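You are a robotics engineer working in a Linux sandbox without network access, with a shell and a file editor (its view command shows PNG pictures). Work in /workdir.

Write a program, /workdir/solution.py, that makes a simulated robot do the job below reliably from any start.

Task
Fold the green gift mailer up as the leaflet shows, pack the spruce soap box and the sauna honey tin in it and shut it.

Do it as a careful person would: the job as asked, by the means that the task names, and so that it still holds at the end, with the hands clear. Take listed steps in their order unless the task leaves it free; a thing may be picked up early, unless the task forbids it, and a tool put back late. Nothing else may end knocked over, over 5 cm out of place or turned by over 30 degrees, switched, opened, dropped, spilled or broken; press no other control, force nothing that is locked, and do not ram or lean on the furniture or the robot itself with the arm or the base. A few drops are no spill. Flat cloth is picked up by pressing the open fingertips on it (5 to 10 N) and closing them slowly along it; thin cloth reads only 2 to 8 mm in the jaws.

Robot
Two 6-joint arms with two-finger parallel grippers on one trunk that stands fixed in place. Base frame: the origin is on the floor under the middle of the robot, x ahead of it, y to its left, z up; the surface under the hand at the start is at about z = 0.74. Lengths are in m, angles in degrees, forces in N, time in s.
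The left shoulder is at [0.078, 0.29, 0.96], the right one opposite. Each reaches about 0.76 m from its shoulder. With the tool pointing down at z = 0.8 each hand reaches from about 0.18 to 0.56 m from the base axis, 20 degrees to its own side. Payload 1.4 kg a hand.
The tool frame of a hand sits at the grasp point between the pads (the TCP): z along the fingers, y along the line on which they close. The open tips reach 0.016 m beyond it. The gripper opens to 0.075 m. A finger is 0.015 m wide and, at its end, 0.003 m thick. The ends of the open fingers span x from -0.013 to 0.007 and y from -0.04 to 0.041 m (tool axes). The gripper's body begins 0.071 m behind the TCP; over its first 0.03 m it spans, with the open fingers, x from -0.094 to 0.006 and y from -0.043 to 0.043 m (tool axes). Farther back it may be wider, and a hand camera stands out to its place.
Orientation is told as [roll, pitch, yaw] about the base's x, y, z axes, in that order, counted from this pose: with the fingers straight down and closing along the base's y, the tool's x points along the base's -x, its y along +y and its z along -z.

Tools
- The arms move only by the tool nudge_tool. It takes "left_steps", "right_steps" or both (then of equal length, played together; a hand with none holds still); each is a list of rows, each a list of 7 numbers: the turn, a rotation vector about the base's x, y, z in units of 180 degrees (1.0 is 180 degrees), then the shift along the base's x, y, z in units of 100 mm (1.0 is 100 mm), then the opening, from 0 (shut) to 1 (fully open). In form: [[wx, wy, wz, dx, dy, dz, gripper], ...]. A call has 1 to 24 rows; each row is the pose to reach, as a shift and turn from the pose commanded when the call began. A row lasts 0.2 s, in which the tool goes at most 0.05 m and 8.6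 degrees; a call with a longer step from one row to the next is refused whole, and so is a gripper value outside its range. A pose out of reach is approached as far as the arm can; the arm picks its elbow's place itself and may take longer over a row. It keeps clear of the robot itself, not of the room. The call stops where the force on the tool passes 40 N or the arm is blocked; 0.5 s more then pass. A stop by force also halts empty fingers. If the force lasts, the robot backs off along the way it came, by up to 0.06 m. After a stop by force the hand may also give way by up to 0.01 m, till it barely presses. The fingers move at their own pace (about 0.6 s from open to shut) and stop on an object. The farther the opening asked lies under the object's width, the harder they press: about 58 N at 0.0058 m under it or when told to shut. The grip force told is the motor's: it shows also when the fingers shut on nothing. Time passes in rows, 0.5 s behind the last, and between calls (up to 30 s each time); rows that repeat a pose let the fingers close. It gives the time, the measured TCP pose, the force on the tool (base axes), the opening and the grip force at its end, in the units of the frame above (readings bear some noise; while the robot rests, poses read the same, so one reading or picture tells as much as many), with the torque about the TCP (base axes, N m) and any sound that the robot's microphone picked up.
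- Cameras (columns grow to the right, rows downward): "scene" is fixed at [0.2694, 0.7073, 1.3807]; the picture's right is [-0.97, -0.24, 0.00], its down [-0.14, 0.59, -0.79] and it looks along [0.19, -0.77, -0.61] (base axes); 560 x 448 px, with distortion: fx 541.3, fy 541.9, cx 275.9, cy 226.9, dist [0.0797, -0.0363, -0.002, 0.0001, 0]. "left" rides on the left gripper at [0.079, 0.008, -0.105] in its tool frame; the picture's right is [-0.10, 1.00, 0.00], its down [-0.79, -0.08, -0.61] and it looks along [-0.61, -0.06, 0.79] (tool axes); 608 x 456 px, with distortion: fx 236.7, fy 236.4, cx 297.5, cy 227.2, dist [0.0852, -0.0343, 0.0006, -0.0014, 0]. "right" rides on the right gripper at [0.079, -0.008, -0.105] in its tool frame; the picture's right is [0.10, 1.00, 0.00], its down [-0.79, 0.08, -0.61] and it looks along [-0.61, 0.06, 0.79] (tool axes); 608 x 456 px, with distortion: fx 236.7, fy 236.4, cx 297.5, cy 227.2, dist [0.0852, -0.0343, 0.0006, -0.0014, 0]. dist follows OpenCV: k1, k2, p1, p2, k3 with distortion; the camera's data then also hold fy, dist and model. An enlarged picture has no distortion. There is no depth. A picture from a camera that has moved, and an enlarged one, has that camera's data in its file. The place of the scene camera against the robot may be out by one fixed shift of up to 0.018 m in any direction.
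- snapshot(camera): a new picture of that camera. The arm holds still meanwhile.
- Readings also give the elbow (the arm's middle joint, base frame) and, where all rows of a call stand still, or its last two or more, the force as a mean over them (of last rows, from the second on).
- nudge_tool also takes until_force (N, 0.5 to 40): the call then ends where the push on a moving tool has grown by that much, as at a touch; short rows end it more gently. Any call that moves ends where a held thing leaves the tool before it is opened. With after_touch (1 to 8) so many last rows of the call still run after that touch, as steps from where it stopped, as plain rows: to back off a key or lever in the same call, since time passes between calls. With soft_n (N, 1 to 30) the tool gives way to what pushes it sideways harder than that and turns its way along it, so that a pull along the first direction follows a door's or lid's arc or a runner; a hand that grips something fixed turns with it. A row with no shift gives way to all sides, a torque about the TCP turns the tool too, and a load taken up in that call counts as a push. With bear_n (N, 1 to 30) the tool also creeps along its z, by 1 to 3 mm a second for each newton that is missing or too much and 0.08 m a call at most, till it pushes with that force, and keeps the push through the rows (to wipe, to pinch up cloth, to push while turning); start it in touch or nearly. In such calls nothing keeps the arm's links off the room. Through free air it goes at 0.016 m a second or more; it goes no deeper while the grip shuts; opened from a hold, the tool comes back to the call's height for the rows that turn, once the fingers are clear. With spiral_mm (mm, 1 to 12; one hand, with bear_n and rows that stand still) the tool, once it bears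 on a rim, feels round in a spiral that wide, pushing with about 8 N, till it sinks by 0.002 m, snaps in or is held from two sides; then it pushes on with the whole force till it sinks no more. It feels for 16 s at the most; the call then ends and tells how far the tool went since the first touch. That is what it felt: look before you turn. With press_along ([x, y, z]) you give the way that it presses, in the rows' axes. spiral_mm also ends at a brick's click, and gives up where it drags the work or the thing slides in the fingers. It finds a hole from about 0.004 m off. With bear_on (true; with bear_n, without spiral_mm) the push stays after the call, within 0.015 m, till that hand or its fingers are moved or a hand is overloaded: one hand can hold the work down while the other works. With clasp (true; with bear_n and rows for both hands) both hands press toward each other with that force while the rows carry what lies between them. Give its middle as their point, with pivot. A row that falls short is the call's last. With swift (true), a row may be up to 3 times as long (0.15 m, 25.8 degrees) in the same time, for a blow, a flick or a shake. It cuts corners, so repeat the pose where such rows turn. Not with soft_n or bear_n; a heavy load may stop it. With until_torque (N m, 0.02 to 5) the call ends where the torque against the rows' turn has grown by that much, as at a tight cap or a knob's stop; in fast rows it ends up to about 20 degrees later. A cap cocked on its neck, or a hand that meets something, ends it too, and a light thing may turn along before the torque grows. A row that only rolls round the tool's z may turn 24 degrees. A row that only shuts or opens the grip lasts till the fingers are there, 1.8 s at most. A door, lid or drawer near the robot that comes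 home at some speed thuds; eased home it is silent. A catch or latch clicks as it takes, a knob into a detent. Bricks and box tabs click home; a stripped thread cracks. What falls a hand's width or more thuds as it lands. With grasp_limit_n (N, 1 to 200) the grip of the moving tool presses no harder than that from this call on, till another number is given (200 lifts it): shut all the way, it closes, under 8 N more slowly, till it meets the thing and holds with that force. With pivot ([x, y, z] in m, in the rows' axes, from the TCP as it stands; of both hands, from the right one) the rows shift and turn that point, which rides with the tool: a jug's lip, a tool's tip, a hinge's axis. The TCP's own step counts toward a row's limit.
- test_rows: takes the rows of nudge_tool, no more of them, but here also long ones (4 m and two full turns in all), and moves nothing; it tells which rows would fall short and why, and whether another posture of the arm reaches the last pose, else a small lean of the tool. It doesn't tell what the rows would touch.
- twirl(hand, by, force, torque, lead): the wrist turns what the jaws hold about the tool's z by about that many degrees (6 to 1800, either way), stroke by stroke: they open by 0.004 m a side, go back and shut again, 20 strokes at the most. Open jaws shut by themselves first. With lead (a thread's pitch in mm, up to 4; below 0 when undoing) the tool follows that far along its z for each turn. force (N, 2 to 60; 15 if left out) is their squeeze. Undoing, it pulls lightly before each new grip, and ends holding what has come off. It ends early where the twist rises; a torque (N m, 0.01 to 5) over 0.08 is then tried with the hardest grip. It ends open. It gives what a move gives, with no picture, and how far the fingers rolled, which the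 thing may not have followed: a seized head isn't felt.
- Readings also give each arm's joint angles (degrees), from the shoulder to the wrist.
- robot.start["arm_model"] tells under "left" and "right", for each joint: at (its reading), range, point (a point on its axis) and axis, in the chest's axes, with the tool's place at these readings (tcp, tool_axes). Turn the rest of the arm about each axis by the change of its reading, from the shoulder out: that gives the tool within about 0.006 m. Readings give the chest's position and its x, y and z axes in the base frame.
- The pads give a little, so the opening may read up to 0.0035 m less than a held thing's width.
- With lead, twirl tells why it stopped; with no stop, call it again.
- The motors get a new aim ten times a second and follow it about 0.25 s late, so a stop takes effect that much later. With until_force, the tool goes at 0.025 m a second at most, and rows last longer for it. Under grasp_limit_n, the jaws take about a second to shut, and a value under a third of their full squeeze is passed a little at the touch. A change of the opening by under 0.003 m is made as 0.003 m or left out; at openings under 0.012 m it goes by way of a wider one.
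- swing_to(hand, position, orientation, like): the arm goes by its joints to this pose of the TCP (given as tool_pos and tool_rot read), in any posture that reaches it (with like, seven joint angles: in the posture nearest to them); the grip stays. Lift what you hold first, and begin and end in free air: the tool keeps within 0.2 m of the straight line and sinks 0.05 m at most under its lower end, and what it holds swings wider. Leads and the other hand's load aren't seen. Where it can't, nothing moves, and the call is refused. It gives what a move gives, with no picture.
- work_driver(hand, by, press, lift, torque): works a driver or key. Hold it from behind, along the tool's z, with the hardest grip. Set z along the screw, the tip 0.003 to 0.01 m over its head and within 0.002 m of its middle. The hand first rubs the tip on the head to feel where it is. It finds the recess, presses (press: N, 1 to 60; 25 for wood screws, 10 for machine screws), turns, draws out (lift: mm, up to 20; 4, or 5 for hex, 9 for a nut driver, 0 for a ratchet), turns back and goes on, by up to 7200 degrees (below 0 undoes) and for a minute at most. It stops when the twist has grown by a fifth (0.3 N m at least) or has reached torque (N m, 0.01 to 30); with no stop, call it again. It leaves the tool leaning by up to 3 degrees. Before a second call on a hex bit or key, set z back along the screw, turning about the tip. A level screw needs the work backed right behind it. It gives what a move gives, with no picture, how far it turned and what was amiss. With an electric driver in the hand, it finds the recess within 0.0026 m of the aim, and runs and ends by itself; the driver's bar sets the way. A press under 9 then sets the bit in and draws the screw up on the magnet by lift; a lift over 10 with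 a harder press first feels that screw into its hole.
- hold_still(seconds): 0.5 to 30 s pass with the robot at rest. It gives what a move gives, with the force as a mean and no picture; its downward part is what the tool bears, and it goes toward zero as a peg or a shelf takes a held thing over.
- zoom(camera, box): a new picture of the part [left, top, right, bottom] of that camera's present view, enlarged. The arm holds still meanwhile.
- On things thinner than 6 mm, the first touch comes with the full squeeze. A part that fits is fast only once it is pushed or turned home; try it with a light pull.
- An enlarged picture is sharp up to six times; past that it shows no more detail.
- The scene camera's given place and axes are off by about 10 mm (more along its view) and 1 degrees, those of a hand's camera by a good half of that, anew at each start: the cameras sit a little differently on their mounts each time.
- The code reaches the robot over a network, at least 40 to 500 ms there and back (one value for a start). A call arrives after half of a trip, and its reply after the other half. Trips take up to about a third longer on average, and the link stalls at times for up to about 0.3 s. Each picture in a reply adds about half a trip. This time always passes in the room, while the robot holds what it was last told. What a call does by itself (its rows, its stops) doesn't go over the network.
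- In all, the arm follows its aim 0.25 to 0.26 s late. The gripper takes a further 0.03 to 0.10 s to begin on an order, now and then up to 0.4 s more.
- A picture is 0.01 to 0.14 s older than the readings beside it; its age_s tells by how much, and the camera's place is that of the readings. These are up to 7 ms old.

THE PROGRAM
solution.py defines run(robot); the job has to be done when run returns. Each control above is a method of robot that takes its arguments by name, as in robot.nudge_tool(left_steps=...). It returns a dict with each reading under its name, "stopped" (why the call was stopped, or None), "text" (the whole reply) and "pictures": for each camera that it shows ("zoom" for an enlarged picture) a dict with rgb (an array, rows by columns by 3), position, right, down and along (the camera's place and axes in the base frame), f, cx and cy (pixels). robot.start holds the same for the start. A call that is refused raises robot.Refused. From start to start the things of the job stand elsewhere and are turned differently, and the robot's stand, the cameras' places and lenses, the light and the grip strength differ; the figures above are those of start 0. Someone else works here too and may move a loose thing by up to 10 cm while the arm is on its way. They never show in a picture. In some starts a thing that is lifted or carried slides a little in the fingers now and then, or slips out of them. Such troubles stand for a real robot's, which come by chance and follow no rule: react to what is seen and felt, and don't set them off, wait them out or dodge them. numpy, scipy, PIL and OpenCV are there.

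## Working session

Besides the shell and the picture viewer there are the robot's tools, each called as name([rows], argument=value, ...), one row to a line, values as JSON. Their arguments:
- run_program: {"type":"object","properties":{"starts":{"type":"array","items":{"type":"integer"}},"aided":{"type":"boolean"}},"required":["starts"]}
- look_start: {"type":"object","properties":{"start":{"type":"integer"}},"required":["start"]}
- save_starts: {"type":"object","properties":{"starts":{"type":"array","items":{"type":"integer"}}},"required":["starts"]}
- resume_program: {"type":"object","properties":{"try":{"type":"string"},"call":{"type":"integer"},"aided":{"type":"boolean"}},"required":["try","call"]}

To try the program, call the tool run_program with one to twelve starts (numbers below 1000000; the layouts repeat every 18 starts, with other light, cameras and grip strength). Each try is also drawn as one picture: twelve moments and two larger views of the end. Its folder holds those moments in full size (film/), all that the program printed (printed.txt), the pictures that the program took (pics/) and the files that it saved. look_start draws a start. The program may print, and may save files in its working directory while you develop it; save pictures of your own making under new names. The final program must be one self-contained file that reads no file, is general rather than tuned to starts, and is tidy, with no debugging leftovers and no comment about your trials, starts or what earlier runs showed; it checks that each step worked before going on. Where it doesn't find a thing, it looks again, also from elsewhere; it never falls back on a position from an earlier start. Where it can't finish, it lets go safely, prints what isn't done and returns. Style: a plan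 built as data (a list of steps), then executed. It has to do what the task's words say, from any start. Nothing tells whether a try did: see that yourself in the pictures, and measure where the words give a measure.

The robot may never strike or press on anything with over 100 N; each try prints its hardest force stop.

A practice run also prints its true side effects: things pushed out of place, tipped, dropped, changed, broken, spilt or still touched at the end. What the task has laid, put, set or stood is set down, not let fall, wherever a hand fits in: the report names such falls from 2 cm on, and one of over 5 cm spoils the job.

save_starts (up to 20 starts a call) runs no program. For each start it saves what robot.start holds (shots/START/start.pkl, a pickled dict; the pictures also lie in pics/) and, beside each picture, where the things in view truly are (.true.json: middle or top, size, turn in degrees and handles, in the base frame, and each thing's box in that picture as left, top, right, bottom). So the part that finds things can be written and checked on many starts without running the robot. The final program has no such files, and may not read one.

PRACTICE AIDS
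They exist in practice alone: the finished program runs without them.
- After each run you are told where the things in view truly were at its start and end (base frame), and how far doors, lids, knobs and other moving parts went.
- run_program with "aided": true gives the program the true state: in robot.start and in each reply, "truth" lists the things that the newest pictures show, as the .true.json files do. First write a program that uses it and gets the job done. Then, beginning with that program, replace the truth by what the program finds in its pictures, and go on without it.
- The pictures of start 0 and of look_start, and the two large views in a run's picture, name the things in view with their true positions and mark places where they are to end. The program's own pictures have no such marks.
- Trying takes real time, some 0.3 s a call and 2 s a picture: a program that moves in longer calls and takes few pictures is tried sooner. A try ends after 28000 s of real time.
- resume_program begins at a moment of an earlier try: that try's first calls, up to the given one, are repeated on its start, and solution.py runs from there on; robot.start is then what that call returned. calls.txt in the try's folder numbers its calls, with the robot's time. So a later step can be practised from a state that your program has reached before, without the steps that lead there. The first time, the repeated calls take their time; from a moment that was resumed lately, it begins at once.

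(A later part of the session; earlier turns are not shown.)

```bash
cd /workdir/dev; cat src/g_job.py | sed -n 1,440p
```

```text
# ---------------------------------------------------------------- the steps
SURVEYS = [{LEFT: (370, 230, 110), RIGHT: (340, -200, -110)}, {LEFT: (340, 60, 110), RIGHT: (370, -330, -125)},
           {LEFT: (420, 200, 170), RIGHT: (330, -120, -170)}]
WALLS = {'front': 6, 'back': 5, 'base': 4}


class Job(Hands):
    """One method for each step of the plan. Each can be begun again after a trouble."""

    def __init__(self, robot):
        super().__init__(robot)
        self.tray, self.seen_at, self.over_box, self.lid_stuck = None, {}, set(), False

    # ------------------------------------------------------------ the flat blank
    def survey(self):
        self.shift_work(on_table(340, -140, 0))
        views, found = [], set()
        for number, spots in enumerate([{}] + SURVEYS):
            if spots:
                self.move({hand: [Pose((x, y, TABLE + 160), attitude(camera, (camera, 8)), 72).moved(self.work.inv)]
                           for hand, (x, y, camera) in spots.items()})
            for hand in (RIGHT, LEFT):
                if self.look(hand, moved=0.5 if found else 200) and self.mount_errors[hand]:
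                    found.add(hand)
                views.append((self.view, self.eye(self.view)))
            self.tray = TRAY.spot(views) if number > 1 else None
            if self.tray and len(found) == 2:
                break
        self.check(len(found) == 2, 'the mailer is not to be seen')
        self.seen_at = {thing: thing.spot(views) or self.tray for thing in (SOAP, TIN)}

    def gap(self, place, fingers=()):
        """How far the mailer at a place, and fingers beside it, keep from the tray."""
        if not self.tray:
            return np.inf
        rim = np.vstack([placed(RIM, RIM_PANEL, self.angles), *fingers])
        beyond = np.abs((self.tray.inv @ on_table(*place))(rim[rim[:, 2] < 35])[:, :2]) - (110, 65)
        return (np.linalg.norm(np.maximum(beyond, 0), axis=1) + np.minimum(beyond.max(1), 0)).min()

    def choose_bench(self, best, *fingers):
        """Sets the working place: near the one where the arms reach the next steps best, and clear of the tray."""
        def cost(shift):
            return np.sum((shift / (7, 35, 2.5)) ** 2) + max(0, 14 - self.gap(best + shift, fingers)) ** 2 / 20

        self.bench = on_table(*(best + min(np.mgrid[-14:8:7, -120:1:5, -2:5:2].reshape(3, -1).T, key=cost)))

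    def press_flap(self, hand, spots, way):
        """Sets a hand on a side flap, leaning the way that it is to go, so that the fingers trail and do not jam."""
        ahead = unit((self.work.inv @ way[-1])(126 * hand * V) - 126 * hand * V)
        leans = sorted((7, 14, 22, 30), key=lambda lean: abs(15 + 10 * hand * ahead[1] - lean))
        poses = [Pose((u, 126 * hand, CARD), leaning(hand, camera, (camera, lean), (BACKWARD, 9 * ahead[0])))
                 for lean in leans for camera in (90, 115, 140) for u in spots]
        best = self.easiest(hand, poses, way[::3], 20)
        self.pin(hand, 'flap', best.point, best.R, 5, 15)

    def next_stretch(self):
        """Places along a stretch of the blank's way to the working place, with room to spare beside the tray.
        It aims somewhat beyond, since the fingers creep on the card."""
        start = self.state[MAILER_PART]
        shift = 1.15 * (vec(*self.bench.t[:2], self.bench.yaw) - start)
        length = np.hypot(abs(shift[0]) + 2.2 * abs(shift[2]), shift[1])
        shift *= min(1, 130 / length)
        shares = np.linspace(0, 1, 7)[:, None]
        for aside in range(0, 65, 8):
            way = shares * shift - aside * np.minimum(1, 3 * shares) * V
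            gaps = [self.gap(start + step * (1, 1, turned)) for step in way[2:] for turned in (0.6, 1)]
            if min(gaps) > min(35, length / 4):
                break
        return [on_table(*(start + step)) for step in way]

    def drag(self):
        """Presses on the blank with both hands and drags it toward the working place."""
        way = self.next_stretch()
        self.press_flap(LEFT, (0, -28, 28, -85, 85), way)
        self.press_flap(RIGHT, (28, 85, 175, -28), way)
        self.shift_work(way[-1])
        paths = {hand: [pose.moved(self.work.inv @ place) for place in way] for hand, pose in self.pose.items()}
        pushes = {hand: path[0].push + 7.5 * unit(path[-1].point - path[0].point) for hand, path in paths.items()}
        for part in ((1, 2), (3, 4), (5, 6, 6)):
            if not self.move({hand: [paths[hand][k].but(push=pushes[hand]) for k in part] for hand in NAME},
                             step=10, swing=4):
                break
            for hand in NAME:
                pushes[hand] = pushes[hand] - UP * np.clip(0.4 * (15 - self.force(hand)[2]), -4, 4)
        self.move({hand: [pose.but(point=self.tip(hand) + 7 * UP, push=None)] for hand, pose in self.pose.items()})
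        for hand in NAME:
            self.release(hand)
        if not (self.look(RIGHT, moved=12) and self.look(LEFT)):
            self.inspect(RIGHT, moved=12)

    def slide_blank(self):
        self.park(RIGHT)
        for allowed in (1, 1, 1, 1.1, 1.3, 1.6, 2):
            if self.off_bench() < allowed:
                break
            self.drag()
        self.park(LEFT)
        self.inspect(RIGHT)
        self.check(self.off_bench() < 2.5, 'the blank does not follow the hands')

    # ------------------------------------------------------------ front and back walls
    def lift_edge(self, hand, at, way, angles, *after):
        """Slides a pad along the table against the edge of a flap, bears down so that it gets to the very foot
        of that edge, and lifts it through angles."""
        height, push = self.touch_down(hand, at(0).but(7 * way), np.arange(1, -7, -1.5)) - 1, 0.0
        for _ in range(6):
            self.must(hand, at(0).but(height * UP, push=-6 * way), step=8)
            if self.force(hand)[2] < 8:
                break
            height += 0.9
        for _ in range(4):
            push += 0.5 * (22 - self.force(hand)[2])
            self.must(hand, at(0).but(height * UP, push=-7 * way - push * UP))
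            if self.force(hand)[2] > 17:
                break
        self.must(hand, *[at(0).but(height * UP, push=-7 * way - share * push * UP) for share in (0.5, 0)],
                  *[at(a).but(height * UP, push=polar((0, 0, 0), way, a, a / 22 - 6.5, -1.2)) for a in angles], *after)

    def tip_up(self, hinge):
        """With the back wall pinned, lifts the base by the front edge, so that it stays well off the table."""
        self.pin(RIGHT, 'back wall', (100, -10, CARD), leaning(RIGHT, 85, (85, 35)), 62, 28)
        self.angles.update(base=self.angles['base'] + self.angles['back'], back=0)

        def at(angle, radius=168):
            R = leaning(LEFT, OUTWARD, (FRONTWARD, np.interp(angle, (7, 30), (6, 12))))
            return Pose(polar(hinge, -U, angle, radius), R, 66, -U)

        self.approach(LEFT, at(0, 180).but(25 * UP), 90, {'base': 2})
        for _ in range(3):
            if self.angles['base'] > 5:
                return
            self.lift_edge(LEFT, at, -U, (0.5, 2, 4, 7, 11, 16, 24, 32, 40, 46, 50, 52),
                           at(46, 160), at(38, 163), at(28, 168), at(18, 178), at(0, 180).but(25 * UP))
            self.angles['base'] = 14
            self.look(LEFT, {'base': 5, 'front': 2}, guesses=[{'base': angle} for angle in range(0, 22, 3)])
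        self.check(self.angles['base'] > 5, 'the front edge slips off the finger')

    def raise_front(self):
        """Tips the blank up, takes its front edge and lays the base down again, so that both walls rise."""
        if self.off_bench() > 2.5:
            self.slide_blank()
        hinge, R = vec(54, 62, 0), attitude(OUTWARD, (FRONTWARD, 18), (OUTWARD, 16))
        self.tip_up(hinge)
        self.must(RIGHT, self.pose[RIGHT].but(push=self.pose[RIGHT].push + 5 * UP))
        first = self.angles['base']

        def at(angle, opening, depth=16):
            return Pose(polar(hinge, -U, angle, 168) + depth * R[:, 2], R, opening, -U)

        self.must(LEFT, at(first, 66).but(-10 * U))
        pose = at(72, 40, 22)
        way = at(first, 66), at(25, 66), at(40, 66), at(55, 40, 20), pose
        self.must(LEFT, *[p.but(push=3.5 * U) for p in way], step=20)
        self.must(LEFT, *[pose.but(opening=opening) for opening in (30, 20, 10, 0, 0)])
        self.check(self.width(LEFT) > 0.8, 'the front wall is not in the jaws')
        self.release(RIGHT)
        self.shift_work(self.bench)
        self.must(LEFT, *[Pose(polar(hinge, -U, a, 108) + 36 * UP, attitude(OUTWARD, (FRONTWARD, lean), (OUTWARD, 16)))
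                          .but(-drawn * U) for a, lean, drawn in ((58, 14, 34), (28, 6, 36), (12, 0, 26), (0, 0, 12))])
        self.angles.update(base=0, front=88, back=26)
        self.holding[LEFT] = 'front wall'
        self.inspect(RIGHT, {'front': 5, 'back': 10}, moved=10)
        pose = self.here(LEFT)
        self.must(LEFT, *[pose.but((-u, 0, z), opening=opening) for u, z, opening in (
            (6, -1, 6), (13, -3, 12), (20, -6, 18), (26, -9, 26), (34, -4, 44), (40, 10, 50), (46, 60, 50))])
        self.holding[LEFT] = None
        bent = self.angles['back']
        self.inspect(RIGHT, WALLS,
                     [{'front': 44, 'base': k * bent, 'back': bent - k * bent} for k in np.linspace(0, 1, 5)], 6)
        self.check(self.angles['front'] > 20 and bent > 10, 'the walls have not come up')

    def crease(self, hand, pose, hinge, way, height, outward):
        """Presses a wall that leans over the base down to a height, so that it springs back to upright."""
        force = 8.0
        for angle in (150, 156, 161, 166, 171, 174, 174, 174):
            push = force * (onward(way, angle) - UP) / 2 - outward * way
            if not self.go(hand, pose.but(point=polar(hinge, way, angle, 52, 2), push=push), step=6):
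                break
            if self.tip(hand)[2] < height:
                break
            force += np.clip(0.6 * (30 - self.force(hand)[2]), -3, 7)

    def fold_back(self):
        self.pin(LEFT, 'left flap', (-10, 179, CARD), leaning(LEFT, 88, (88, 35)), 60, 23, WALLS)
        hinge, first = vec(54, -30, 1.5), self.angles['back']

        def at(angle, radius, tilt=0, aside=1.0, behind=0):
            R = attitude(-184, (-125, 28 * aside), (BACKWARD, tilt))
            return Pose(polar(hinge, U, angle, radius, behind) - 20 * min(1, aside) * V, R, corner=7)

        under = at(first, 194, 8, 1.8, 30)
        way = ((45, 188, 8, 1.7, 28), (60, 182, 8, 1.5, 22), (75, 185, 12, 1.2, 12), (90, 195, 17), (105, 180, 20),
               (120, 150, 15, 0.7), (130, 100, 5, 0.3), (135, 70, 0, 0.1), (138, 50, 0, 0))
        self.check(self.travel(RIGHT, under.but((0, -130, 30)), 0), 'the lid is out of reach')
        self.must(RIGHT, under.but(-70 * V), under, *[at(*values) for values in way if values[0] > first + 8])
        self.crease(RIGHT, self.pose[RIGHT].but(corner=0), hinge, U, 19, 1.5)
        self.must(RIGHT, at(150, 52, 0, 0), at(135, 70, 0, 0.1), at(125, 110, 5, 0.3), at(115, 170, 15, 0.7),
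                  at(100, 190, 20), at(85, 195, 17), at(74, 205, 8), at(74, 205, 8).but(-170 * V),
                  Pose((40, -220, 170), leaning(RIGHT, 130, (OUTWARD, 20))))
        self.angles.update({'left back ear': -42, 'right back ear': -42})
        self.inspect(RIGHT, {'back': 8, 'lid': 3, 'front': 8}, [{'back': angle} for angle in range(40, 105, 8)])
        self.check(self.angles['back'] > 70, 'the back wall does not stay up')

    def fold_front(self):
        self.pin(RIGHT, 'right flap', (0, -186, CARD), leaning(RIGHT, OUTWARD, (OUTWARD, 35)), 68, 26, {'back': 5})
        hinge, first = vec(-54, -28, 1.5), self.angles['front']

        def at(angle, radius, behind=2, push=None):
            R = attitude(98, (150, np.interp(angle, (45, 130), (15, 30))))
            return Pose(polar(hinge, -U, angle, radius, behind), R, push=push)

        pose = at(first, 60, 0).but((-18, 0, -min(15, 60 * sin(first) - 3)))
        self.approach(LEFT, pose.but(25 * UP), 100, {'front': 5})
        self.must(LEFT, pose)
        self.must(LEFT, *[at(a, 53, push=3 * onward(-U, a) + 2 * (a > 85) * U) for a in np.linspace(first, 140, 8)])
        self.crease(LEFT, self.pose[LEFT], hinge, -U, 15, 4)
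        self.must(LEFT, *[at(a, 50, 3) for a in (160, 145, 130, 110, 90, 75)])
        self.withdraw(LEFT, 60)
        self.angles.update({'left front ear': -42, 'right front ear': -42})
        self.inspect(LEFT, {'front': 10, 'back': 5}, [{'front': angle} for angle in range(45, 100, 10)])
        self.check(self.angles['front'] > 66, 'the front wall does not stay up')

    # ------------------------------------------------------------ ears
    def fold_ear(self, hand, wall):
        """Sweeps an ear round until it lies against its wall; it springs back to square."""
        self.hold_front(-hand)
        name, back = f'{NAME[hand]} {wall} ear', wall == 'back'
        mirror, height = vec(1 if back else -1, hand, 1), 20 if back else 24

        def at(angle, behind=3, radius=38):
            share, radius = np.interp(angle, (-50, 138), (0, 1)), radius - 5 * (60 < angle < 130)
            if back:
                R = leaning(hand, 200 + 38 * share, (FRONTWARD, 27 + 3 * share), (OUTWARD, 52 - 10 * share))
            else:
                R = leaning(hand, 90 - 10 * share, (OUTWARD, 42), (BACKWARD, np.interp(angle, (110, 160), (0, 14))))
            return Pose(mirror * (vec(56, 85, height) + radius * heading(angle + 90) + behind * heading(angle)), R)

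        lead = ((-50, 118, 104), (-50, 105, 108), (-30, 90, 115), (-10, 72, 119), (20, 48, 122)) if back else (
            (-50, 100, 112), (-30, 84, 117), (0, 60, 123), (20, 44, 123))
        lead = [at(angle).but(point=mirror * (u, v, height)) for angle, u, v in lead]
        if back:
            self.travel(hand, lead[0].but((0, 60 * hand, 45)), 110)
        self.approach(hand, lead[0].but(35 * UP), 0 if back else 110, {'back': 5, name: 10}, [{name: -25}, {name: -8}])
        self.must(hand, lead[0])
        self.must(hand, *lead[1:], *[at(a).but(push=-mirror * heading(a)) for a in (50, 75, 100, 120, 140, 152, 162)])
        short = np.linalg.norm(self.miss(hand))
        self.must(hand, *([at(140, 6), at(110, 6), at(85, 6), at(65, 8)] if back else [at(135, 5, 36)]))
        self.withdraw(hand, 70)
        self.angles[name] = 84
        self.look(hand, {'back': 4})
        self.check(short < 16 and not self.stands_out(name, -42, -20, 0), f'the {name} has not come round')

    def square_back(self):
        """Draws the back wall upright by its left ear, so that the side wall can pass the ear."""
        self.hold_front(RIGHT)

        def at(angle, opening):
            ear = folded({'back': angle, 'left back ear': 87})['left back ear']
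            return Pose(ear((82, 117, 1.5)), attitude(FRONTWARD, (FRONTWARD, angle - 54), (OUTWARD, 10)), opening)

        pose = at(self.angles['back'], 36)
        self.approach(LEFT, pose.but(-55 * pose.R[:, 2]), 100, {'back': 6})
        self.must(LEFT, at(self.angles['back'], 36))
        self.must(LEFT, *[at(self.angles['back'], opening) for opening in (20, 8, 0, 0)])
        self.check(self.width(LEFT) > 0.8, 'the back ear is not in the jaws')
        self.must(LEFT, at(86, 0), at(92, 0), at(96, 0), at(96, 0))
        self.must(LEFT, at(93, 0), at(93, 15), at(93, 36))
        self.withdraw(LEFT, 60)
        self.angles['back'] = 90
        self.look(LEFT, {'back': 6})
        self.check(self.angles['back'] > 78, 'the back wall leans back')

    # ------------------------------------------------------------ side walls
    def lift_inner(self, hand):
        """Tips the inner wall up by its edge, so that it stays a little off the table."""
        side, way = NAME[hand], hand * V
        hinge, R = vec(-27, hand * 152, 1.5), leaning(hand, FRONTWARD, (FRONTWARD, 16), (OUTWARD, 9))
        self.approach(hand, Pose((-27, hand * 236, 30), R, 46, way), 100)
        for _ in range(3):
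            first = max(0.0, self.angles[side + ' top'] + self.angles[side + ' outer'])
            if first > 12:
                return
            height = polar(hinge, way, first, 66.5)[2]
            below = R[:, 2] * (0, 1, 1) * (height + 0.5) / -R[2, 2]

            def at(angle):
                return Pose(polar(hinge, way, first + angle, 66.5) + below, R, 46, way, corner=7)

            self.must(hand, at(0).but(10 * way + 15 * UP))
            self.lift_edge(hand, at, way, (1, 2, 4, 8, 14, *np.linspace(22, 66 - first, 6)),
                           *[at(a - first) for a in (52, 38, 26)], at(23 - first).but(18 * way))
            self.angles[side + ' top'] = 18
            self.look(hand, {side + ' top': 15, side + ' outer': 2}, guesses=[{side + ' top': 0}])
        self.check(self.angles[side + ' top'] + self.angles[side + ' outer'] > 12, f'the {side} flap stays flat')

    def stand_outer(self, hand):
        """Slides the shut fingers in under the flap and pushes the outer wall upright."""
        side, way, hinge = NAME[hand], hand * V, vec(-15, hand * 88.2, 1.5)

        def at(angle, radius, lean=48, force=0, above=0):
            R = leaning(hand, FRONTWARD, (FRONTWARD, 20 - max(0, radius - 90) / 4), (OUTWARD, lean))
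            return Pose(polar(hinge, way, angle, radius, 3 * min(1, angle / 10)) + above * UP, R,
                        push=force * cos(angle) * (0.4 * (angle > 0) * UP - way))

        self.must(hand, at(0, 150, 30, above=30), at(0, 145, above=16))
        above = 7 + self.settle(hand, at(0, 140, above=9))[2]
        self.must(hand, at(0, 100, above=above), at(0, 75, above=above), at(0, 65, force=2, above=above - 1), step=12)
        self.must(hand, at(12, 62, force=3), at(18, 60, force=3), at(26, 58, force=2))
        self.must(hand, *[at(a, 53, lean, 2) for a, lean in ((40, 45), (55, 40), (70, 35), (82, 32), (90, 30))])
        self.check(np.linalg.norm(self.miss(hand)) < 25, f'the {side} outer wall does not come up')
        self.angles.update({side + ' outer': 90, side + ' top': 20, side + ' front ear': 90, side + ' back ear': 90})

    def roll_over(self, hand):
        """Bends the inner wall over the ears, and takes both walls between the jaws."""
        way = hand * V

        def at(inward, height, opening, lean=28, inward_push=0, down_push=0, u=-28, frontward=20):
            return Pose((u, hand * (88.2 - inward), height),
                        leaning(hand, FRONTWARD, (FRONTWARD, frontward), (OUTWARD, lean)), opening, -way,
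                        down_push * (U / 4 - UP) - inward_push * way, corner=7)

        for _ in range(3):
            self.must(hand, at(-4.5, 54, 0, inward_push=4))
            felt = (self.tip(hand) - self.pose[hand].point) @ way
            self.work = self.work @ Frame(t=felt * way)
            if felt > -2:
                break
        self.check(felt > -2, f'the {NAME[hand]} outer wall is not to be felt')
        self.must(hand, at(-8, 56, 0), at(-7, 66, 15, 34))
        lift = 0.0
        for _ in range(3):
            self.must(hand, at(-6, 74 + 2 * lift, 26, 38), at(-3, 73 + 2 * lift, 26, 38, 1.5))
            low = np.clip(73.5 - self.tip(hand)[2], -5, 5)
            lift += low / 2
            if low < 2:
                break
        for inward, height, *push in ((0, 69.5, 4, 3), (3, 66, 6.5, 6.5), (6, 62.5, 6.5, 7)):
            self.must(hand, at(inward, height + lift, 26, 38, *push), step=3)
        for inward, height, *push in ((9, 60, 3, 6), (13, 57, 2, 5), (20, 53, 2, 4), (26, 46, 2, 3)):
            self.must(hand, at(inward, height + lift / 2, 34, 28, *push))
            self.check(np.linalg.norm(self.miss(hand)) < 24, 'the finger has stuck on the wall')
        for lean, depth, u, frontward in ((25, 30, -22, 23), (18, 36, -18, 26), (10, 40, -15, 28)):
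            inward = 10 + depth * sin(lean)
            self.must(hand, at(inward, 63 - depth * cos(lean), (inward + 1.5) / cos(lean), lean, 0, 0, u, frontward))

    def seat_tabs(self, hand):
        """Squeezes the two walls together, eases the grip and strokes the inner wall down, harder if need be.
        Gives how far aside the jaws have felt the walls to stand."""
        def at(opening, height=30, push=0):
            return Pose((-15, hand * (89.7 - max(opening, 9.5) / 2), height),
                        leaning(hand, FRONTWARD, (FRONTWARD, 28)), opening, push=-push * UP, corner=7)

        self.must(hand, at(26, 24))
        for squeeze in (11, 13, 16):
            self.must(hand, at(20, 27), at(14), at(0), at(0), at(0))
            self.must(hand, at(0), at(0), grasp_limit_n=squeeze)
            for height, push in ((30, 5), (29, 10), (26, 12), (22, 12), (18, 12)):
                if self.grip(hand) > 26 or self.force(hand)[2] > 27 or self.clicks > 1:
                    break
                self.must(hand, at(0, height, push), step=4)
            _, aside, height = self.tip(hand)
            self.must(hand, at(0, height, 4).but(opening=30), at(0, height).but(opening=30), grasp_limit_n=200)
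            if self.clicks > 1:
                break
        self.withdraw(hand, 70)
        return aside

    def flatten_top(self, hand, aside):
        """Presses the top of a rolled side down, so that its tabs sit at their full depth."""
        pose = self.pose[hand].but(point=vec(-20, aside - 2 * hand, 64), opening=3)
        self.must(hand, pose.but(14 * UP), pose.but(12 * UP), pose.but(8 * UP))
        self.touch_down(hand, pose, (3, 0, -3, -6))
        self.must(hand, self.pose[hand].but(push=-0.5 * max(0, 24 - self.force(hand)[2]) * UP))
        self.must(hand, pose.but((-12, 0, 22)))

    def roll_side(self, hand):
        side = NAME[hand]
        self.hold_front(-hand)
        self.lift_inner(hand)
        self.stand_outer(hand)
        self.clicks = 0
        self.roll_over(hand)
        aside = self.seat_tabs(hand)
        self.check(self.clicks, f'the {side} tabs have not clicked home')
        self.flatten_top(hand, aside)
        self.angles.update({side + ' outer': 90, side + ' top': 90, side + ' inner': 90, 'back': 90})

    # ------------------------------------------------------------ packing
    def facing(self, thing, place):
        """The heading, in the robot's axes, from which the left hand takes a thing at a place."""
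        x, y, _ = SHOULDER[LEFT] - place.t
        home = np.degrees(np.arctan2(y, x)) % 360 - np.clip((340 - place.t[0]) / 1.5, 0, 60)
        return home if thing.round else home + (place.yaw - home + 90) % 180 - 90

    def look_for(self, thing, near=None):
        """Where a thing is seen by the left hand: roughly, and by the fit of its outline. Either may be None."""
        view = self.view = self.picture(LEFT)
        rough = thing.spot([(view, self.eye(view))], near)
        return rough, rough and thing.fit(view, self.eye(view), rough)

    def look_down(self, thing, place):
        """Looks for a thing from above a place."""
        camera = self.facing(thing, place)
        lean = np.clip((np.linalg.norm((place.t - SHOULDER[LEFT])[:2]) - 420) / 5, 3, 32)
        R = attitude(camera, (camera, lean))
        self.travel(LEFT, Pose(vec(*place.t[:2], TABLE + 22) - R @ (20, 0, 82), R, 74).moved(self.work.inv), 95)
        place = self.look_for(thing, place.t)[1] or self.look_for(thing)[1]
        if self.tray:
            self.tray = TRAY.spot([(self.view, self.eye(self.view))], self.tray.t) or self.tray
        return place

    def locate(self, thing):
        """Where the top of a thing lies outside the box, as seen from right above it."""
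        spots = [self.seen_at[thing], self.tray] + [on_table(x, y, 0) for y in (130, 300) for x in (330, 500)]
        for spot in filter(None, spots):
            for _ in range(3):
                place = self.look_down(thing, spot)
                if not place:
                    break
                self.seen_at[thing] = place
                if np.linalg.norm((place.t - spot.t)[:2]) < 25:
                    return place
                spot = place
        raise Trouble(f'the {thing.name} is not to be seen')

    def stays(self, thing, place):
        """Whether a thing is still at a place."""
        rough, fitted = self.look_for(thing, place.t)
        return rough and np.linalg.norm((fitted or rough).t - place.t) < (10 if fitted else 22)

    def packed(self, thing):
        """Looks into the box, if need be with both hands."""
        for hand in NAME:
            R = leaning(hand, OUTWARD, (OUTWARD, 8), (FRONTWARD, 9))
            if hand * self.tip(hand)[1] > 130:
                self.travel(hand, Pose((-34, 130 * hand, 132), R, 74), 125)
            self.approach(hand, Pose((-26, 40 * hand, 130), R, 74), 125)
            seen = thing.lies_in(self.view, self.eye(self.view), self.work)
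```

View /workdir/runs/105_start89/film.png

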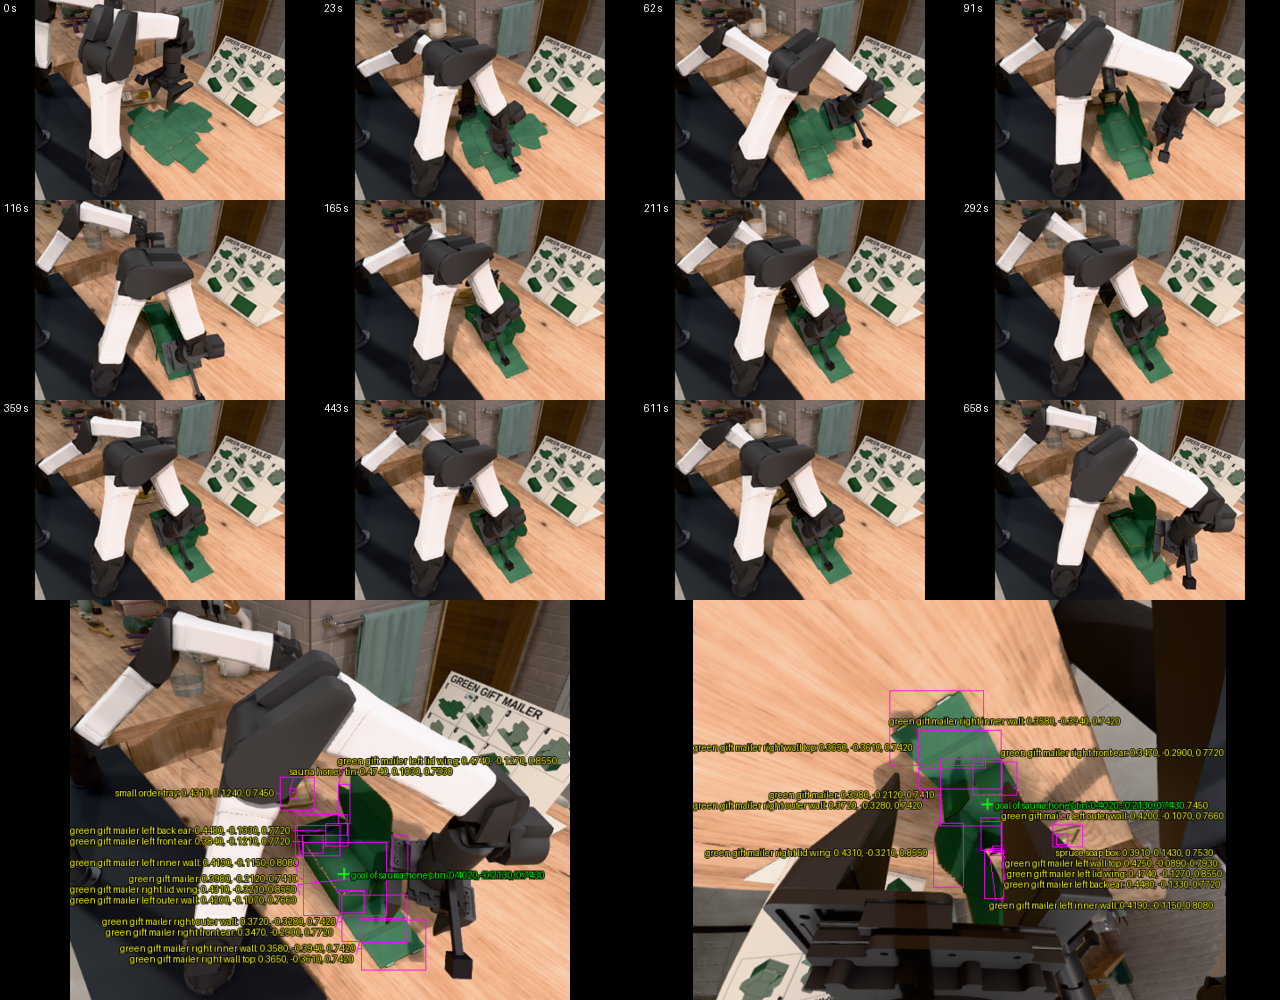

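```bash
cd /workdir/dev; cat x0.py; sh go.sh "LAST=13"; cat src/f_hands.py
```

```text
import builtins,pickle,sys
from PIL import Image
np.set_printoptions(precision=1,suppress=True,linewidth=200)
def print(*a):
    with open('log.txt','a') as f: builtins.print(*a,file=f)
TN={'front wall':'front','back wall':'back','lid':'lid','tuck flap':'tuck'}
for _s in ('left','right'):
    for _a,_b in (('front ear','front ear'),('back ear','back ear'),('outer wall','outer'),('wall top','top'),('inner wall','inner'),('lid wing','wing')): TN[f'{_s} {_a}']=f'{_s} {_b}'
def ab(k): return 'S' if k=='base' else k[0].upper() if ' ' not in k else ''.join(w[0] for w in k.split())
def thing(r,n): return next((t for t in r.get('truth',[]) if t['name']==n),None)
def ff(a): return ','.join(f'{round(x):d}' for x in a)
class X(Job):
    def truth(s): return getattr(s,'tr',s.reading)
    def true_angles(s): return {TN[t['name'][18:]]:t['now'] for t in s.truth().get('truth',[]) if 'now' in t and t['name'][18:] in TN}
    def st(s):
        old=s.__dict__.setdefault('old',{}); o=''
        for k,v in sorted(s.true_angles().items()):
            if abs(v-old.get(k,0))>1.9: old[k]=v; o+=f' {ab(k)}={v:.0f}'
        for n,k in (('green gift mailer','M'),('spruce soap box','SOAP'),('sauna honey tin','TIN'),('small order tray','TRAY')):
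            m=thing(s.truth(),n)
            if m:
                v=np.r_[np.array(m['centre'])*1000-(0,0,741),(m['yaw']+90*(k=='M')+180)%360-180,m['tilt']]
                if np.abs(v-old.get(k,0)).max()>(2.5 if k=='M' else 6): old[k]=v; o+=f' {k}({ff(v)})'
        return o
    def who(s):
        f=sys._getframe(2); n=[]
        while f and f.f_code.co_name not in('attempt','run'):
            if f.f_code.co_name not in('move','go','must','carry','look'): n.append(f.f_code.co_name)
            f=f.f_back
        return '<'.join(n[:2])
    def play(s,rows,options):
        ok=super().play(rows,options); s.tr=s.reading
        with open('plays.pkl','ab') as f: pickle.dump((s.robot.n,dict(s.aim),{k:v for k,v in s.reading.items() if k not in('pictures','text')},options,set(s.adrift),list(rows[0][0])),f)
        if s.reading.get('heard'): print('   SOUND',s.reading['heard'])
        if not ok: print('   !',str(s.reading['stopped'])[:130],[str(v)[:130] for k,v in s.reading.items() if 'reach' in k])
        return ok
    def move(s,paths,**k):
        ok=super().move(paths,**k)
        print(s.robot.n,s.who(),*[f"{NAME[h][0]} {ff(s.tip(h))} e{ff(s.tip(h)-s.pose[h].point)} F{ff(s.force(h))} g{s.width(h):.0f}/{s.grip(h):.1f}" for h in paths],'|'+s.st()); s.save()
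        return ok
    def picture(s,hand):
        r=s.robot; s.tr=r.snapshot(camera=NAME[hand]); p=s.tr['pictures'][NAME[hand]]
        pickle.dump((hand,p,s.reading,s.tr.get('truth'),{k:getattr(s,k) for k in('state','doubt','rest','mount','mount_errors','angles','gain')}),open(f'look{r.n:03d}.pkl','wb')); s.nl=r.n
        class R: snapshot=staticmethod(lambda camera:s.tr)
        s.robot=R
        try: return super().picture(hand)
        finally: s.robot=r
    def fit(s,*a):
        r=super().fit(*a); s.share=max(s.share,r[0]); return r
    def look(s,hand,loose=None,*a,**k):
        s.share=0
        t=s.tool(hand)(TIP); ok=super().look(hand,loose,*a,**k); o=s.st()
        if s.truth().get('truth') and s.who()[:6] not in('survey','pack'): s.scene()
        T=s.true_angles(); print(f'{s.nl}  look {NAME[hand][0]} {s.share:.2f} d{ff(s.tool(hand)(TIP)-t)} W{ff(s.state[22:])}',*[f"{ab(n)}={s.angles[n]:.0f}/{T.get(n,np.nan):.0f}" for n in loose or {}],'|'+o+s.st())
        return ok
    def look_for(s,th,*a,**k):
        ro,p=super().look_for(th,*a,**k); t=thing(s.truth(),th.name)
        print(f'{s.nl}  find',th.name[:6],p and ff([*p.t[:2],p.yaw]),t and ff([*np.array(t['centre'][:2])*1000,t['yaw']]),'rough',ro and ff(ro.t[:2]),'|'+s.st()); return ro,p
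    def grasp(s,*a):
        p=super().grasp(*a); print('  room',round(s.room(p)),'ease',round(ease(LEFT,s.work@p.tool))); return p
    def scene(s):
        s.tr=s.robot.snapshot(camera='scene'); s.sc=s.tr['pictures']['scene']; Image.fromarray(s.sc['rgb']).save(f's{s.robot.n:03d}.jpg'); return s.sc
    def shot(s,name,at=(0,0,30),size=450):
        c=s.sc if hasattr(s,'sc') else s.scene(); d=s.work(at)/1000-c['position']; z=d@c['along']; u=c['cx']+c['f']*(d@c['right'])/z; v=c['cy']+c['f']*(d@c['down'])/z
        w=min(280,c['f']*size/2000/z); h=w*0.8; u=np.clip(u,w,560-w); v=np.clip(v,h,448-h)
        s.tr=s.robot.zoom(camera='scene',box=[int(u-w),int(v-h),int(u+w),int(v+h)]); Image.fromarray(s.tr['pictures']['zoom']['rgb']).save(name+'.png')
    def let_go(s):
        s.shot(f't{s.robot.n:03d}'); super().let_go(); s.shot(f't{s.robot.n:03d}')
    def save(s):
        d={k:v for k,v in s.__dict__.items() if k not in('robot','tr','sc','view')}|{'reading':{k:v for k,v in s.reading.items() if k not in('pictures','text')},'seen_at':{t.name:p for t,p in s.seen_at.items()},'over_box':set()}
        with open('states.pkl','ab') as f: pickle.dump((s.robot.n,d),f)
    def ckpt(s,k):
        s.save()
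        print(f'== ckpt {k} call {s.robot.n} t={s.reading["clock"]} {PLAN[k][0]} |',*[f'{ab(k)}={v:.0f}' for k,v in sorted(s.old.items()) if k in PANELS],ff(s.old.get('M',())))
class Count:
    def __init__(s,r,n=0): s.r=r; s.n=n; s.start=r.start; s.Refused=r.Refused
    def __getattr__(s,k):
        def f(**a): s.n+=1; return getattr(s.r,k)(**a)
        return f
class _P(pickle.Pickler):
    def reducer_override(s,o):
        if type(o).__name__ in('Frame','Pose','View'): return dict,([('__c',type(o).__name__),*o.__dict__.items()],)
        return NotImplemented
pickle.dump=lambda o,f:_P(f).dump(o)
def revive(o):
    if isinstance(o,dict):
        d={k:revive(v) for k,v in o.items() if k!='__c'}
        if '__c' not in o: return d
        x=object.__new__(globals()[o['__c']]); x.__dict__=d; return x
    return type(o)(map(revive,o)) if isinstance(o,(list,tuple)) else o
LAST=99; CK=None
def run(robot):
    global CK
    if robot.start['clock']<1: CK=None
    if CK:
        import base64; b=object.__new__(X); b.__dict__=revive(pickle.loads(base64.b64decode(CK[2]))); b.robot=Count(robot,CK[1]); b.over_box=set(); b.__dict__.setdefault('gain',{1:1,-1:1}); b.__dict__.setdefault('lid_stuck',False); b.__dict__.setdefault('carries',{1:False,-1:False}); b.seen_at={t:b.seen_at.get(t.name) for t in(SOAP,TIN)}
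    else: b=X(Count(robot))
    for k in range(int(CK[0])+1 if CK else 0,min(len(PLAN),LAST+1)):
        if not attempt(b,*PLAN[k]): print('FAILED',k,PLAN[k][0]); return
        if PLAN[k][1] is Job.choose_bench: print('bench',ff([*b.bench.t[:2],b.bench.yaw]),'tray',b.tray and ff([*b.tray.t[:2],b.tray.yaw]))
        else: b.ckpt(k)
    b.shot('end'); print('DONE')


# ---------------------------------------------------------------- moves that the steps share
class Hands(Tracker):
    """Looking before touching, holding the mailer, and letting it go."""

    def __init__(self, robot):
        super().__init__(robot)
        self.holding, self.carries = dict.fromkeys(NAME), dict.fromkeys(NAME, 0)
        self.bench = None

    def check(self, fine, trouble):
        if not fine:
            raise Trouble(trouble)

    def must(self, hand, *poses, **options):
        self.check(self.go(hand, *poses, **options), f'the {NAME[hand]} arm did not get through its move')

    def settle(self, hand, pose):
        """Goes to a pose and makes up for what the readings show to be amiss; gives the shift that this took."""
        shift = np.zeros(3)
        self.must(hand, pose, step=15)
        for _ in range(3):
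            miss = pose.point - self.tip(hand)
            if np.linalg.norm(miss) < 2:
                break
            shift = shift + 0.7 * np.clip(miss, -8, 8)
            self.must(hand, pose.but(shift))
        return shift

    def push_on(self, hand, poses):
        """Pushes through poses one by one, making up for how far the finger has given way; gives that shift."""
        shift = np.zeros(3)
        for pose in poses:
            shift = np.clip(shift + np.clip(0.8 * (self.miss(hand) - shift), -8, 8) * (1, 0, 1), -20, 20)
            self.must(hand, pose.but(shift), step=10)
            self.check(np.linalg.norm(self.tip(hand) - pose.point) < 26, 'the flap does not give way')
        return shift

    def touch_down(self, hand, pose, heights, **options):
        """Lowers a hand over a pose through heights till it bears on something; gives that height."""
        for height in heights:
            self.must(hand, pose.but(height * UP), step=8, **options)
            if self.force(hand)[2] > 7:
                break
        return height

    def easiest(self, hand, poses, places, enough=16):
        """The first of these poses that the arm reaches well with the mailer at all these places, else the best."""
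        return max(poses, key=lambda pose: min(enough, *(ease(hand, place @ pose.tool) for place in places)))

    def park(self, hand, aside=180):
        """Takes a hand aside, to where it sees the whole mailer."""
        self.release(hand)
        poses = [Pose((u, aside * hand, 135), leaning(hand, camera, (OUTWARD, 20)), 70)
                 for camera in (125, 155) for u in (-20, 20, 60, -60)]
        self.travel(hand, self.easiest(hand, poses, [self.work]), max(125, self.tool(hand)(TIP)[2]))

    def inspect(self, hand, loose=None, guesses=(), moved=3.0):
        """Looks at the mailer from aside; again if it was far from its place, and if need be with the other hand."""
        for hand in (hand, hand, -hand, hand):
            self.park(hand)
            before = self.tip(hand)
            if self.look(hand, loose, moved, guesses) and np.linalg.norm(self.tip(hand) - before) < 45:
                return
        raise Trouble('the mailer is not to be seen')

    def approach(self, hand, pose, height, loose=None, guesses=()):
        """Travels to a pose and looks from there, and again if the mailer was not where it was thought to be."""
        self.release(hand)
        inspected = False
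        for _ in range(4):
            self.check(self.travel(hand, pose, height) or self.travel(hand, pose, max(height, self.tip(hand)[2]) + 30),
                       f'the {NAME[hand]} hand does not get to the mailer')
            before = self.tip(hand)
            if not self.look(hand, loose, guesses=guesses) and not inspected:
                self.inspect(hand, loose, guesses, 20)
                inspected = True
            elif np.linalg.norm(self.tip(hand) - before) < 15:
                return
        raise Trouble('the mailer does not keep its place')

    def withdraw(self, hand, distance=80):
        pose = self.here(hand) if hand in self.adrift else self.pose[hand].but(push=None)
        self.go(hand, pose, pose.but(-distance * pose.R[:, 2]))

    def release(self, hand):
        if self.holding[hand] == 'front wall':
            pose = self.pose[hand].but(push=None)
            self.go(hand, pose, pose.but(opening=20), pose.but(-5 * U, opening=40, R=turn(V, -10) @ pose.R))
        elif self.holding[hand]:
            self.go(hand, self.pose[hand].but(point=self.tip(hand) + 9 * UP, push=None))
        if self.holding[hand]:
            self.withdraw(hand, 40 if 'flap' in self.holding[hand] else 90)
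        self.holding[hand] = None

    def pin(self, hand, what, point, R, opening, force, loose=None):
        """Presses the fingertips on a point of the mailer, and stays."""
        lowest = min(R[2] @ (x, side * (opening / 2 + 3), 0) for x in (-8, 7) for side in (-1, 1))
        pose, push = Pose(point - lowest * UP, R, opening), 0.5 * force
        self.approach(hand, pose.but(-28 * R[:, 2]), point[2] + 75, loose)
        if not opening:
            pose = pose.but(self.settle(hand, pose.but(7 * UP)))
        self.must(hand, pose.but(6 * UP), pose.but(UP), step=8)
        self.holding[hand] = what
        if 'flap' in what:
            self.angles.update(base=0, back=self.angles['back'] + self.angles['base'])
        for _ in range(4):
            self.must(hand, pose.but(push=-push * UP))
            self.check(abs(self.tip(hand)[2] - pose.point[2]) < 14, f'the fingers have missed the {what}')
            lack = force - self.force(hand)[2]
            if lack < 3:
                break
            push += 0.5 * lack
        self.check(lack < force / 2, f'the {what} is not held down')

    def off_bench(self):
        """How far the mailer lies from its working place, as a share of what is allowed."""
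        off = self.bench.inv @ self.work
        return max(np.linalg.norm(off.t / (12, 12 if off.t[1] > 0 else 18, 1)), abs(off.yaw) / 4)

    def take_front(self, hand):
        if self.holding[-hand] or hand * self.tool(-hand).t[1] > -140:
            self.park(-hand)
        walled = self.angles[NAME[hand] + ' outer'] > 60
        pose = Pose((-55, hand * 32, 35) if walled else (-55, hand * 38, 30), leaning(hand, OUTWARD, (OUTWARD, 42)), 42)
        self.approach(hand, pose.but(-60 * pose.R[:, 2]), 95, {'back': 4})
        self.must(hand, pose)
        self.must(hand, *[pose.but(opening=opening) for opening in (25, 10, 0, 0)], grasp_limit_n=200)
        self.holding[hand] = 'front wall'
        self.check(0.8 < self.width(hand) < 9, 'the front wall is not in the jaws')
        self.angles['front'] = 90
        self.pose[hand] = pose.but(UP * (self.tip(hand)[2] - pose.point[2]), opening=0)

    def hold_front(self, hand):
        """Takes the front wall with one hand, draws the mailer to its working place and bears down on it."""
        if self.holding[hand] != 'front wall' or hand in self.adrift:
            self.take_front(hand)
        if self.off_bench() > 1.2:
            if self.tip(-hand)[2] < 110:
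                self.park(-hand)
            self.shift_work(self.bench)
            self.must(hand, self.pose[hand].but(push=None), step=15)
        if self.pose[hand].push is None:
            self.must(hand, self.pose[hand].but(push=-12 * UP))

    def still_carries(self, hand):
        """Whether the jaws are as wide as the thing that they have taken."""
        return 0 < self.carries[hand] < self.width(hand) + 8

    def set_down(self, hand):
        """Lowers what a hand carries till it rests on something."""
        pose = self.here(hand)
        for drop in np.arange(0, pose.point[2] - 6, 5):
            if not self.go(hand, pose.but(-drop * UP)) or self.force(hand)[2] > 7:
                break

    def let_go(self):
        """Frees both hands from whatever they carry or touch."""
        for hand in sorted(NAME, key=lambda hand: bool(self.holding[hand])):
            if self.still_carries(hand):
                self.set_down(hand)
            self.carries[hand] = 0
            _, aside, height = self.tool(hand)(TIP)
            if hand in self.pose and not self.holding[hand] and height < (215 if abs(aside) < 150 else 100):
                pose = self.here(hand)
                self.go(hand, pose.but(opening=min(75, max(30, self.width(hand) + 8))), grasp_limit_n=200)
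                self.withdraw(hand, np.clip(240 - height, 40, 90))
            self.release(hand)
```

run_program(starts=[89], aided=true)

```text
start 89: the program ran to its end; ended at 254 s after 220 calls; force stops 0; side effects: gift box front is still touched; picture: runs/106_start89/film.png
truly, at the start (base frame, m): green gift mailer middle [0.384, -0.171, 0.741], turned -88.0 degrees; spruce soap box middle [0.391, 0.143, 0.753], turned -112.0 degrees; green gift mailer inside top [0.388, -0.171, 0.743], turned -88.0 degrees; sauna honey tin middle [0.474, 0.103, 0.753], turned -122.0 degrees; green gift mailer front wall middle [0.3, -0.174, 0.741], turned to 0.0 degrees (shut 90.0, open 0.0); green gift mailer right front ear middle [0.304, -0.283, 0.741], turned to -0.0 degrees (shut 90.0, open 0.0); green gift mailer right outer wall middle [0.388, -0.29, 0.741], turned to -0.0 degrees (shut 90.0, open 0.0); small order tray middle [0.431, 0.124, 0.745], turned -116.0 degrees; green gift mailer left inner wall middle [0.377, 0.015, 0.741], turned to 0.0 degrees (shut 90.0, open 0.0); green gift mailer right wall top middle [0.389, -0.324, 0.741], turned to 0.0 degrees (shut 90.0, open 0.0); green gift mailer back wall middle [0.468, -0.168, 0.741], turned to -0.0 degrees (shut 90.0, open 0.0); green gift mailer left wall top middle [0.378, -0.018, 0.741], turned to 0.0 degrees (shut 90.0, open 0.0); green gift mailer left front ear middle [0.297, -0.065, 0.741], turned to -0.0 degrees (shut 90.0, open 0.0); green gift mailer right back ear middle [0.471, -0.277, 0.741], turned to 0.0 degrees (shut 90.0, open 0.0); green gift mailer right inner wall middle [0.39, -0.357, 0.741], turned to 0.0 degrees (shut 90.0, open 0.0); green gift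 mailer left outer wall middle [0.379, -0.052, 0.741], turned to -0.0 degrees (shut 90.0, open 0.0)
truly, at the end (base frame, m): green gift mailer middle [0.409, -0.206, 0.742], turned -107.0 degrees; spruce soap box middle [0.391, 0.143, 0.753], turned -112.0 degrees; sauna honey tin middle [0.474, 0.103, 0.753], turned -122.0 degrees; green gift mailer right front ear middle [0.355, -0.281, 0.771], turned to 85.3 degrees (shut 90.0, open 0.0); green gift mailer front wall middle [0.357, -0.191, 0.772], turned to 89.6 degrees (shut 90.0, open 0.0); green gift mailer left wall top middle [0.433, -0.125, 0.802], turned to 91.3 degrees (shut 90.0, open 0.0); green gift mailer left front ear middle [0.404, -0.116, 0.771], turned to 89.5 degrees (shut 90.0, open 0.0); green gift mailer left inner wall middle [0.432, -0.128, 0.772], turned to 88.0 degrees (shut 90.0, open 0.0); green gift mailer left outer wall middle [0.434, -0.122, 0.772], turned to 89.5 degrees (shut 90.0, open 0.0); green gift mailer right back ear middle [0.414, -0.298, 0.771], turned to 87.3 degrees (shut 90.0, open 0.0); green gift mailer right outer wall middle [0.375, -0.32, 0.742], turned to 0.1 degrees (shut 90.0, open 0.0); green gift mailer left lid wing middle [0.485, -0.126, 0.855], turned to -1.1 degrees (shut 90.0, open 0.0); green gift mailer left back ear middle [0.463, -0.134, 0.771], turned to 89.5 degrees (shut 90.0, open 0.0); green gift mailer back wall middle [0.461, -0.222, 0.772], turned to 88.1 degrees (shut 90.0, open 0.0); green gift mailer right wall top middle [0.365, -0.353, 0.742], turned to -0.1 degrees (shut 90.0, open 0.0); green gift mailer lid middle [0.456, -0.221, 0.855], turned to 9.0 degrees (shut 90.0, open 0.0)
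truly, parts that move: green gift mailer front wall turns from 90 (shut) to 0 (open) degrees: 0 at the start, 0 to 151.6 on the way, 89.6 at the end; green gift mailer right front ear turns from 90 (shut) to 0 (open) degrees: -0 at the start, -33.7 to 166.3 on the way, 85.3 at the end; green gift mailer right outer wall turns from 90 (shut) to 0 (open) degrees: -0 at the start, -0 to 2.4 on the way, 0.1 at the end; green gift mailer left inner wall turns from 90 (shut) to 0 (open) degrees: 0 at the start, 0 to 111.2 on the way, 88 at the end; green gift mailer right wall top turns from 90 (shut) to 0 (open) degrees: 0 at the start, -0.2 to 0.2 on the way, -0.1 at the end; green gift mailer back wall turns from 90 (shut) to 0 (open) degrees: -0 at the start, -0 to 162.9 on the way, 88.1 at the end; green gift mailer left wall top turns from 90 (shut) to 0 (open) degrees: 0 at the start, -0.3 to 98.4 on the way, 91.3 at the end; green gift mailer left front ear turns from 90 (shut) to 0 (open) degrees: -0 at the start, -33.7 to 163.7 on the way, 89.5 at the end
```

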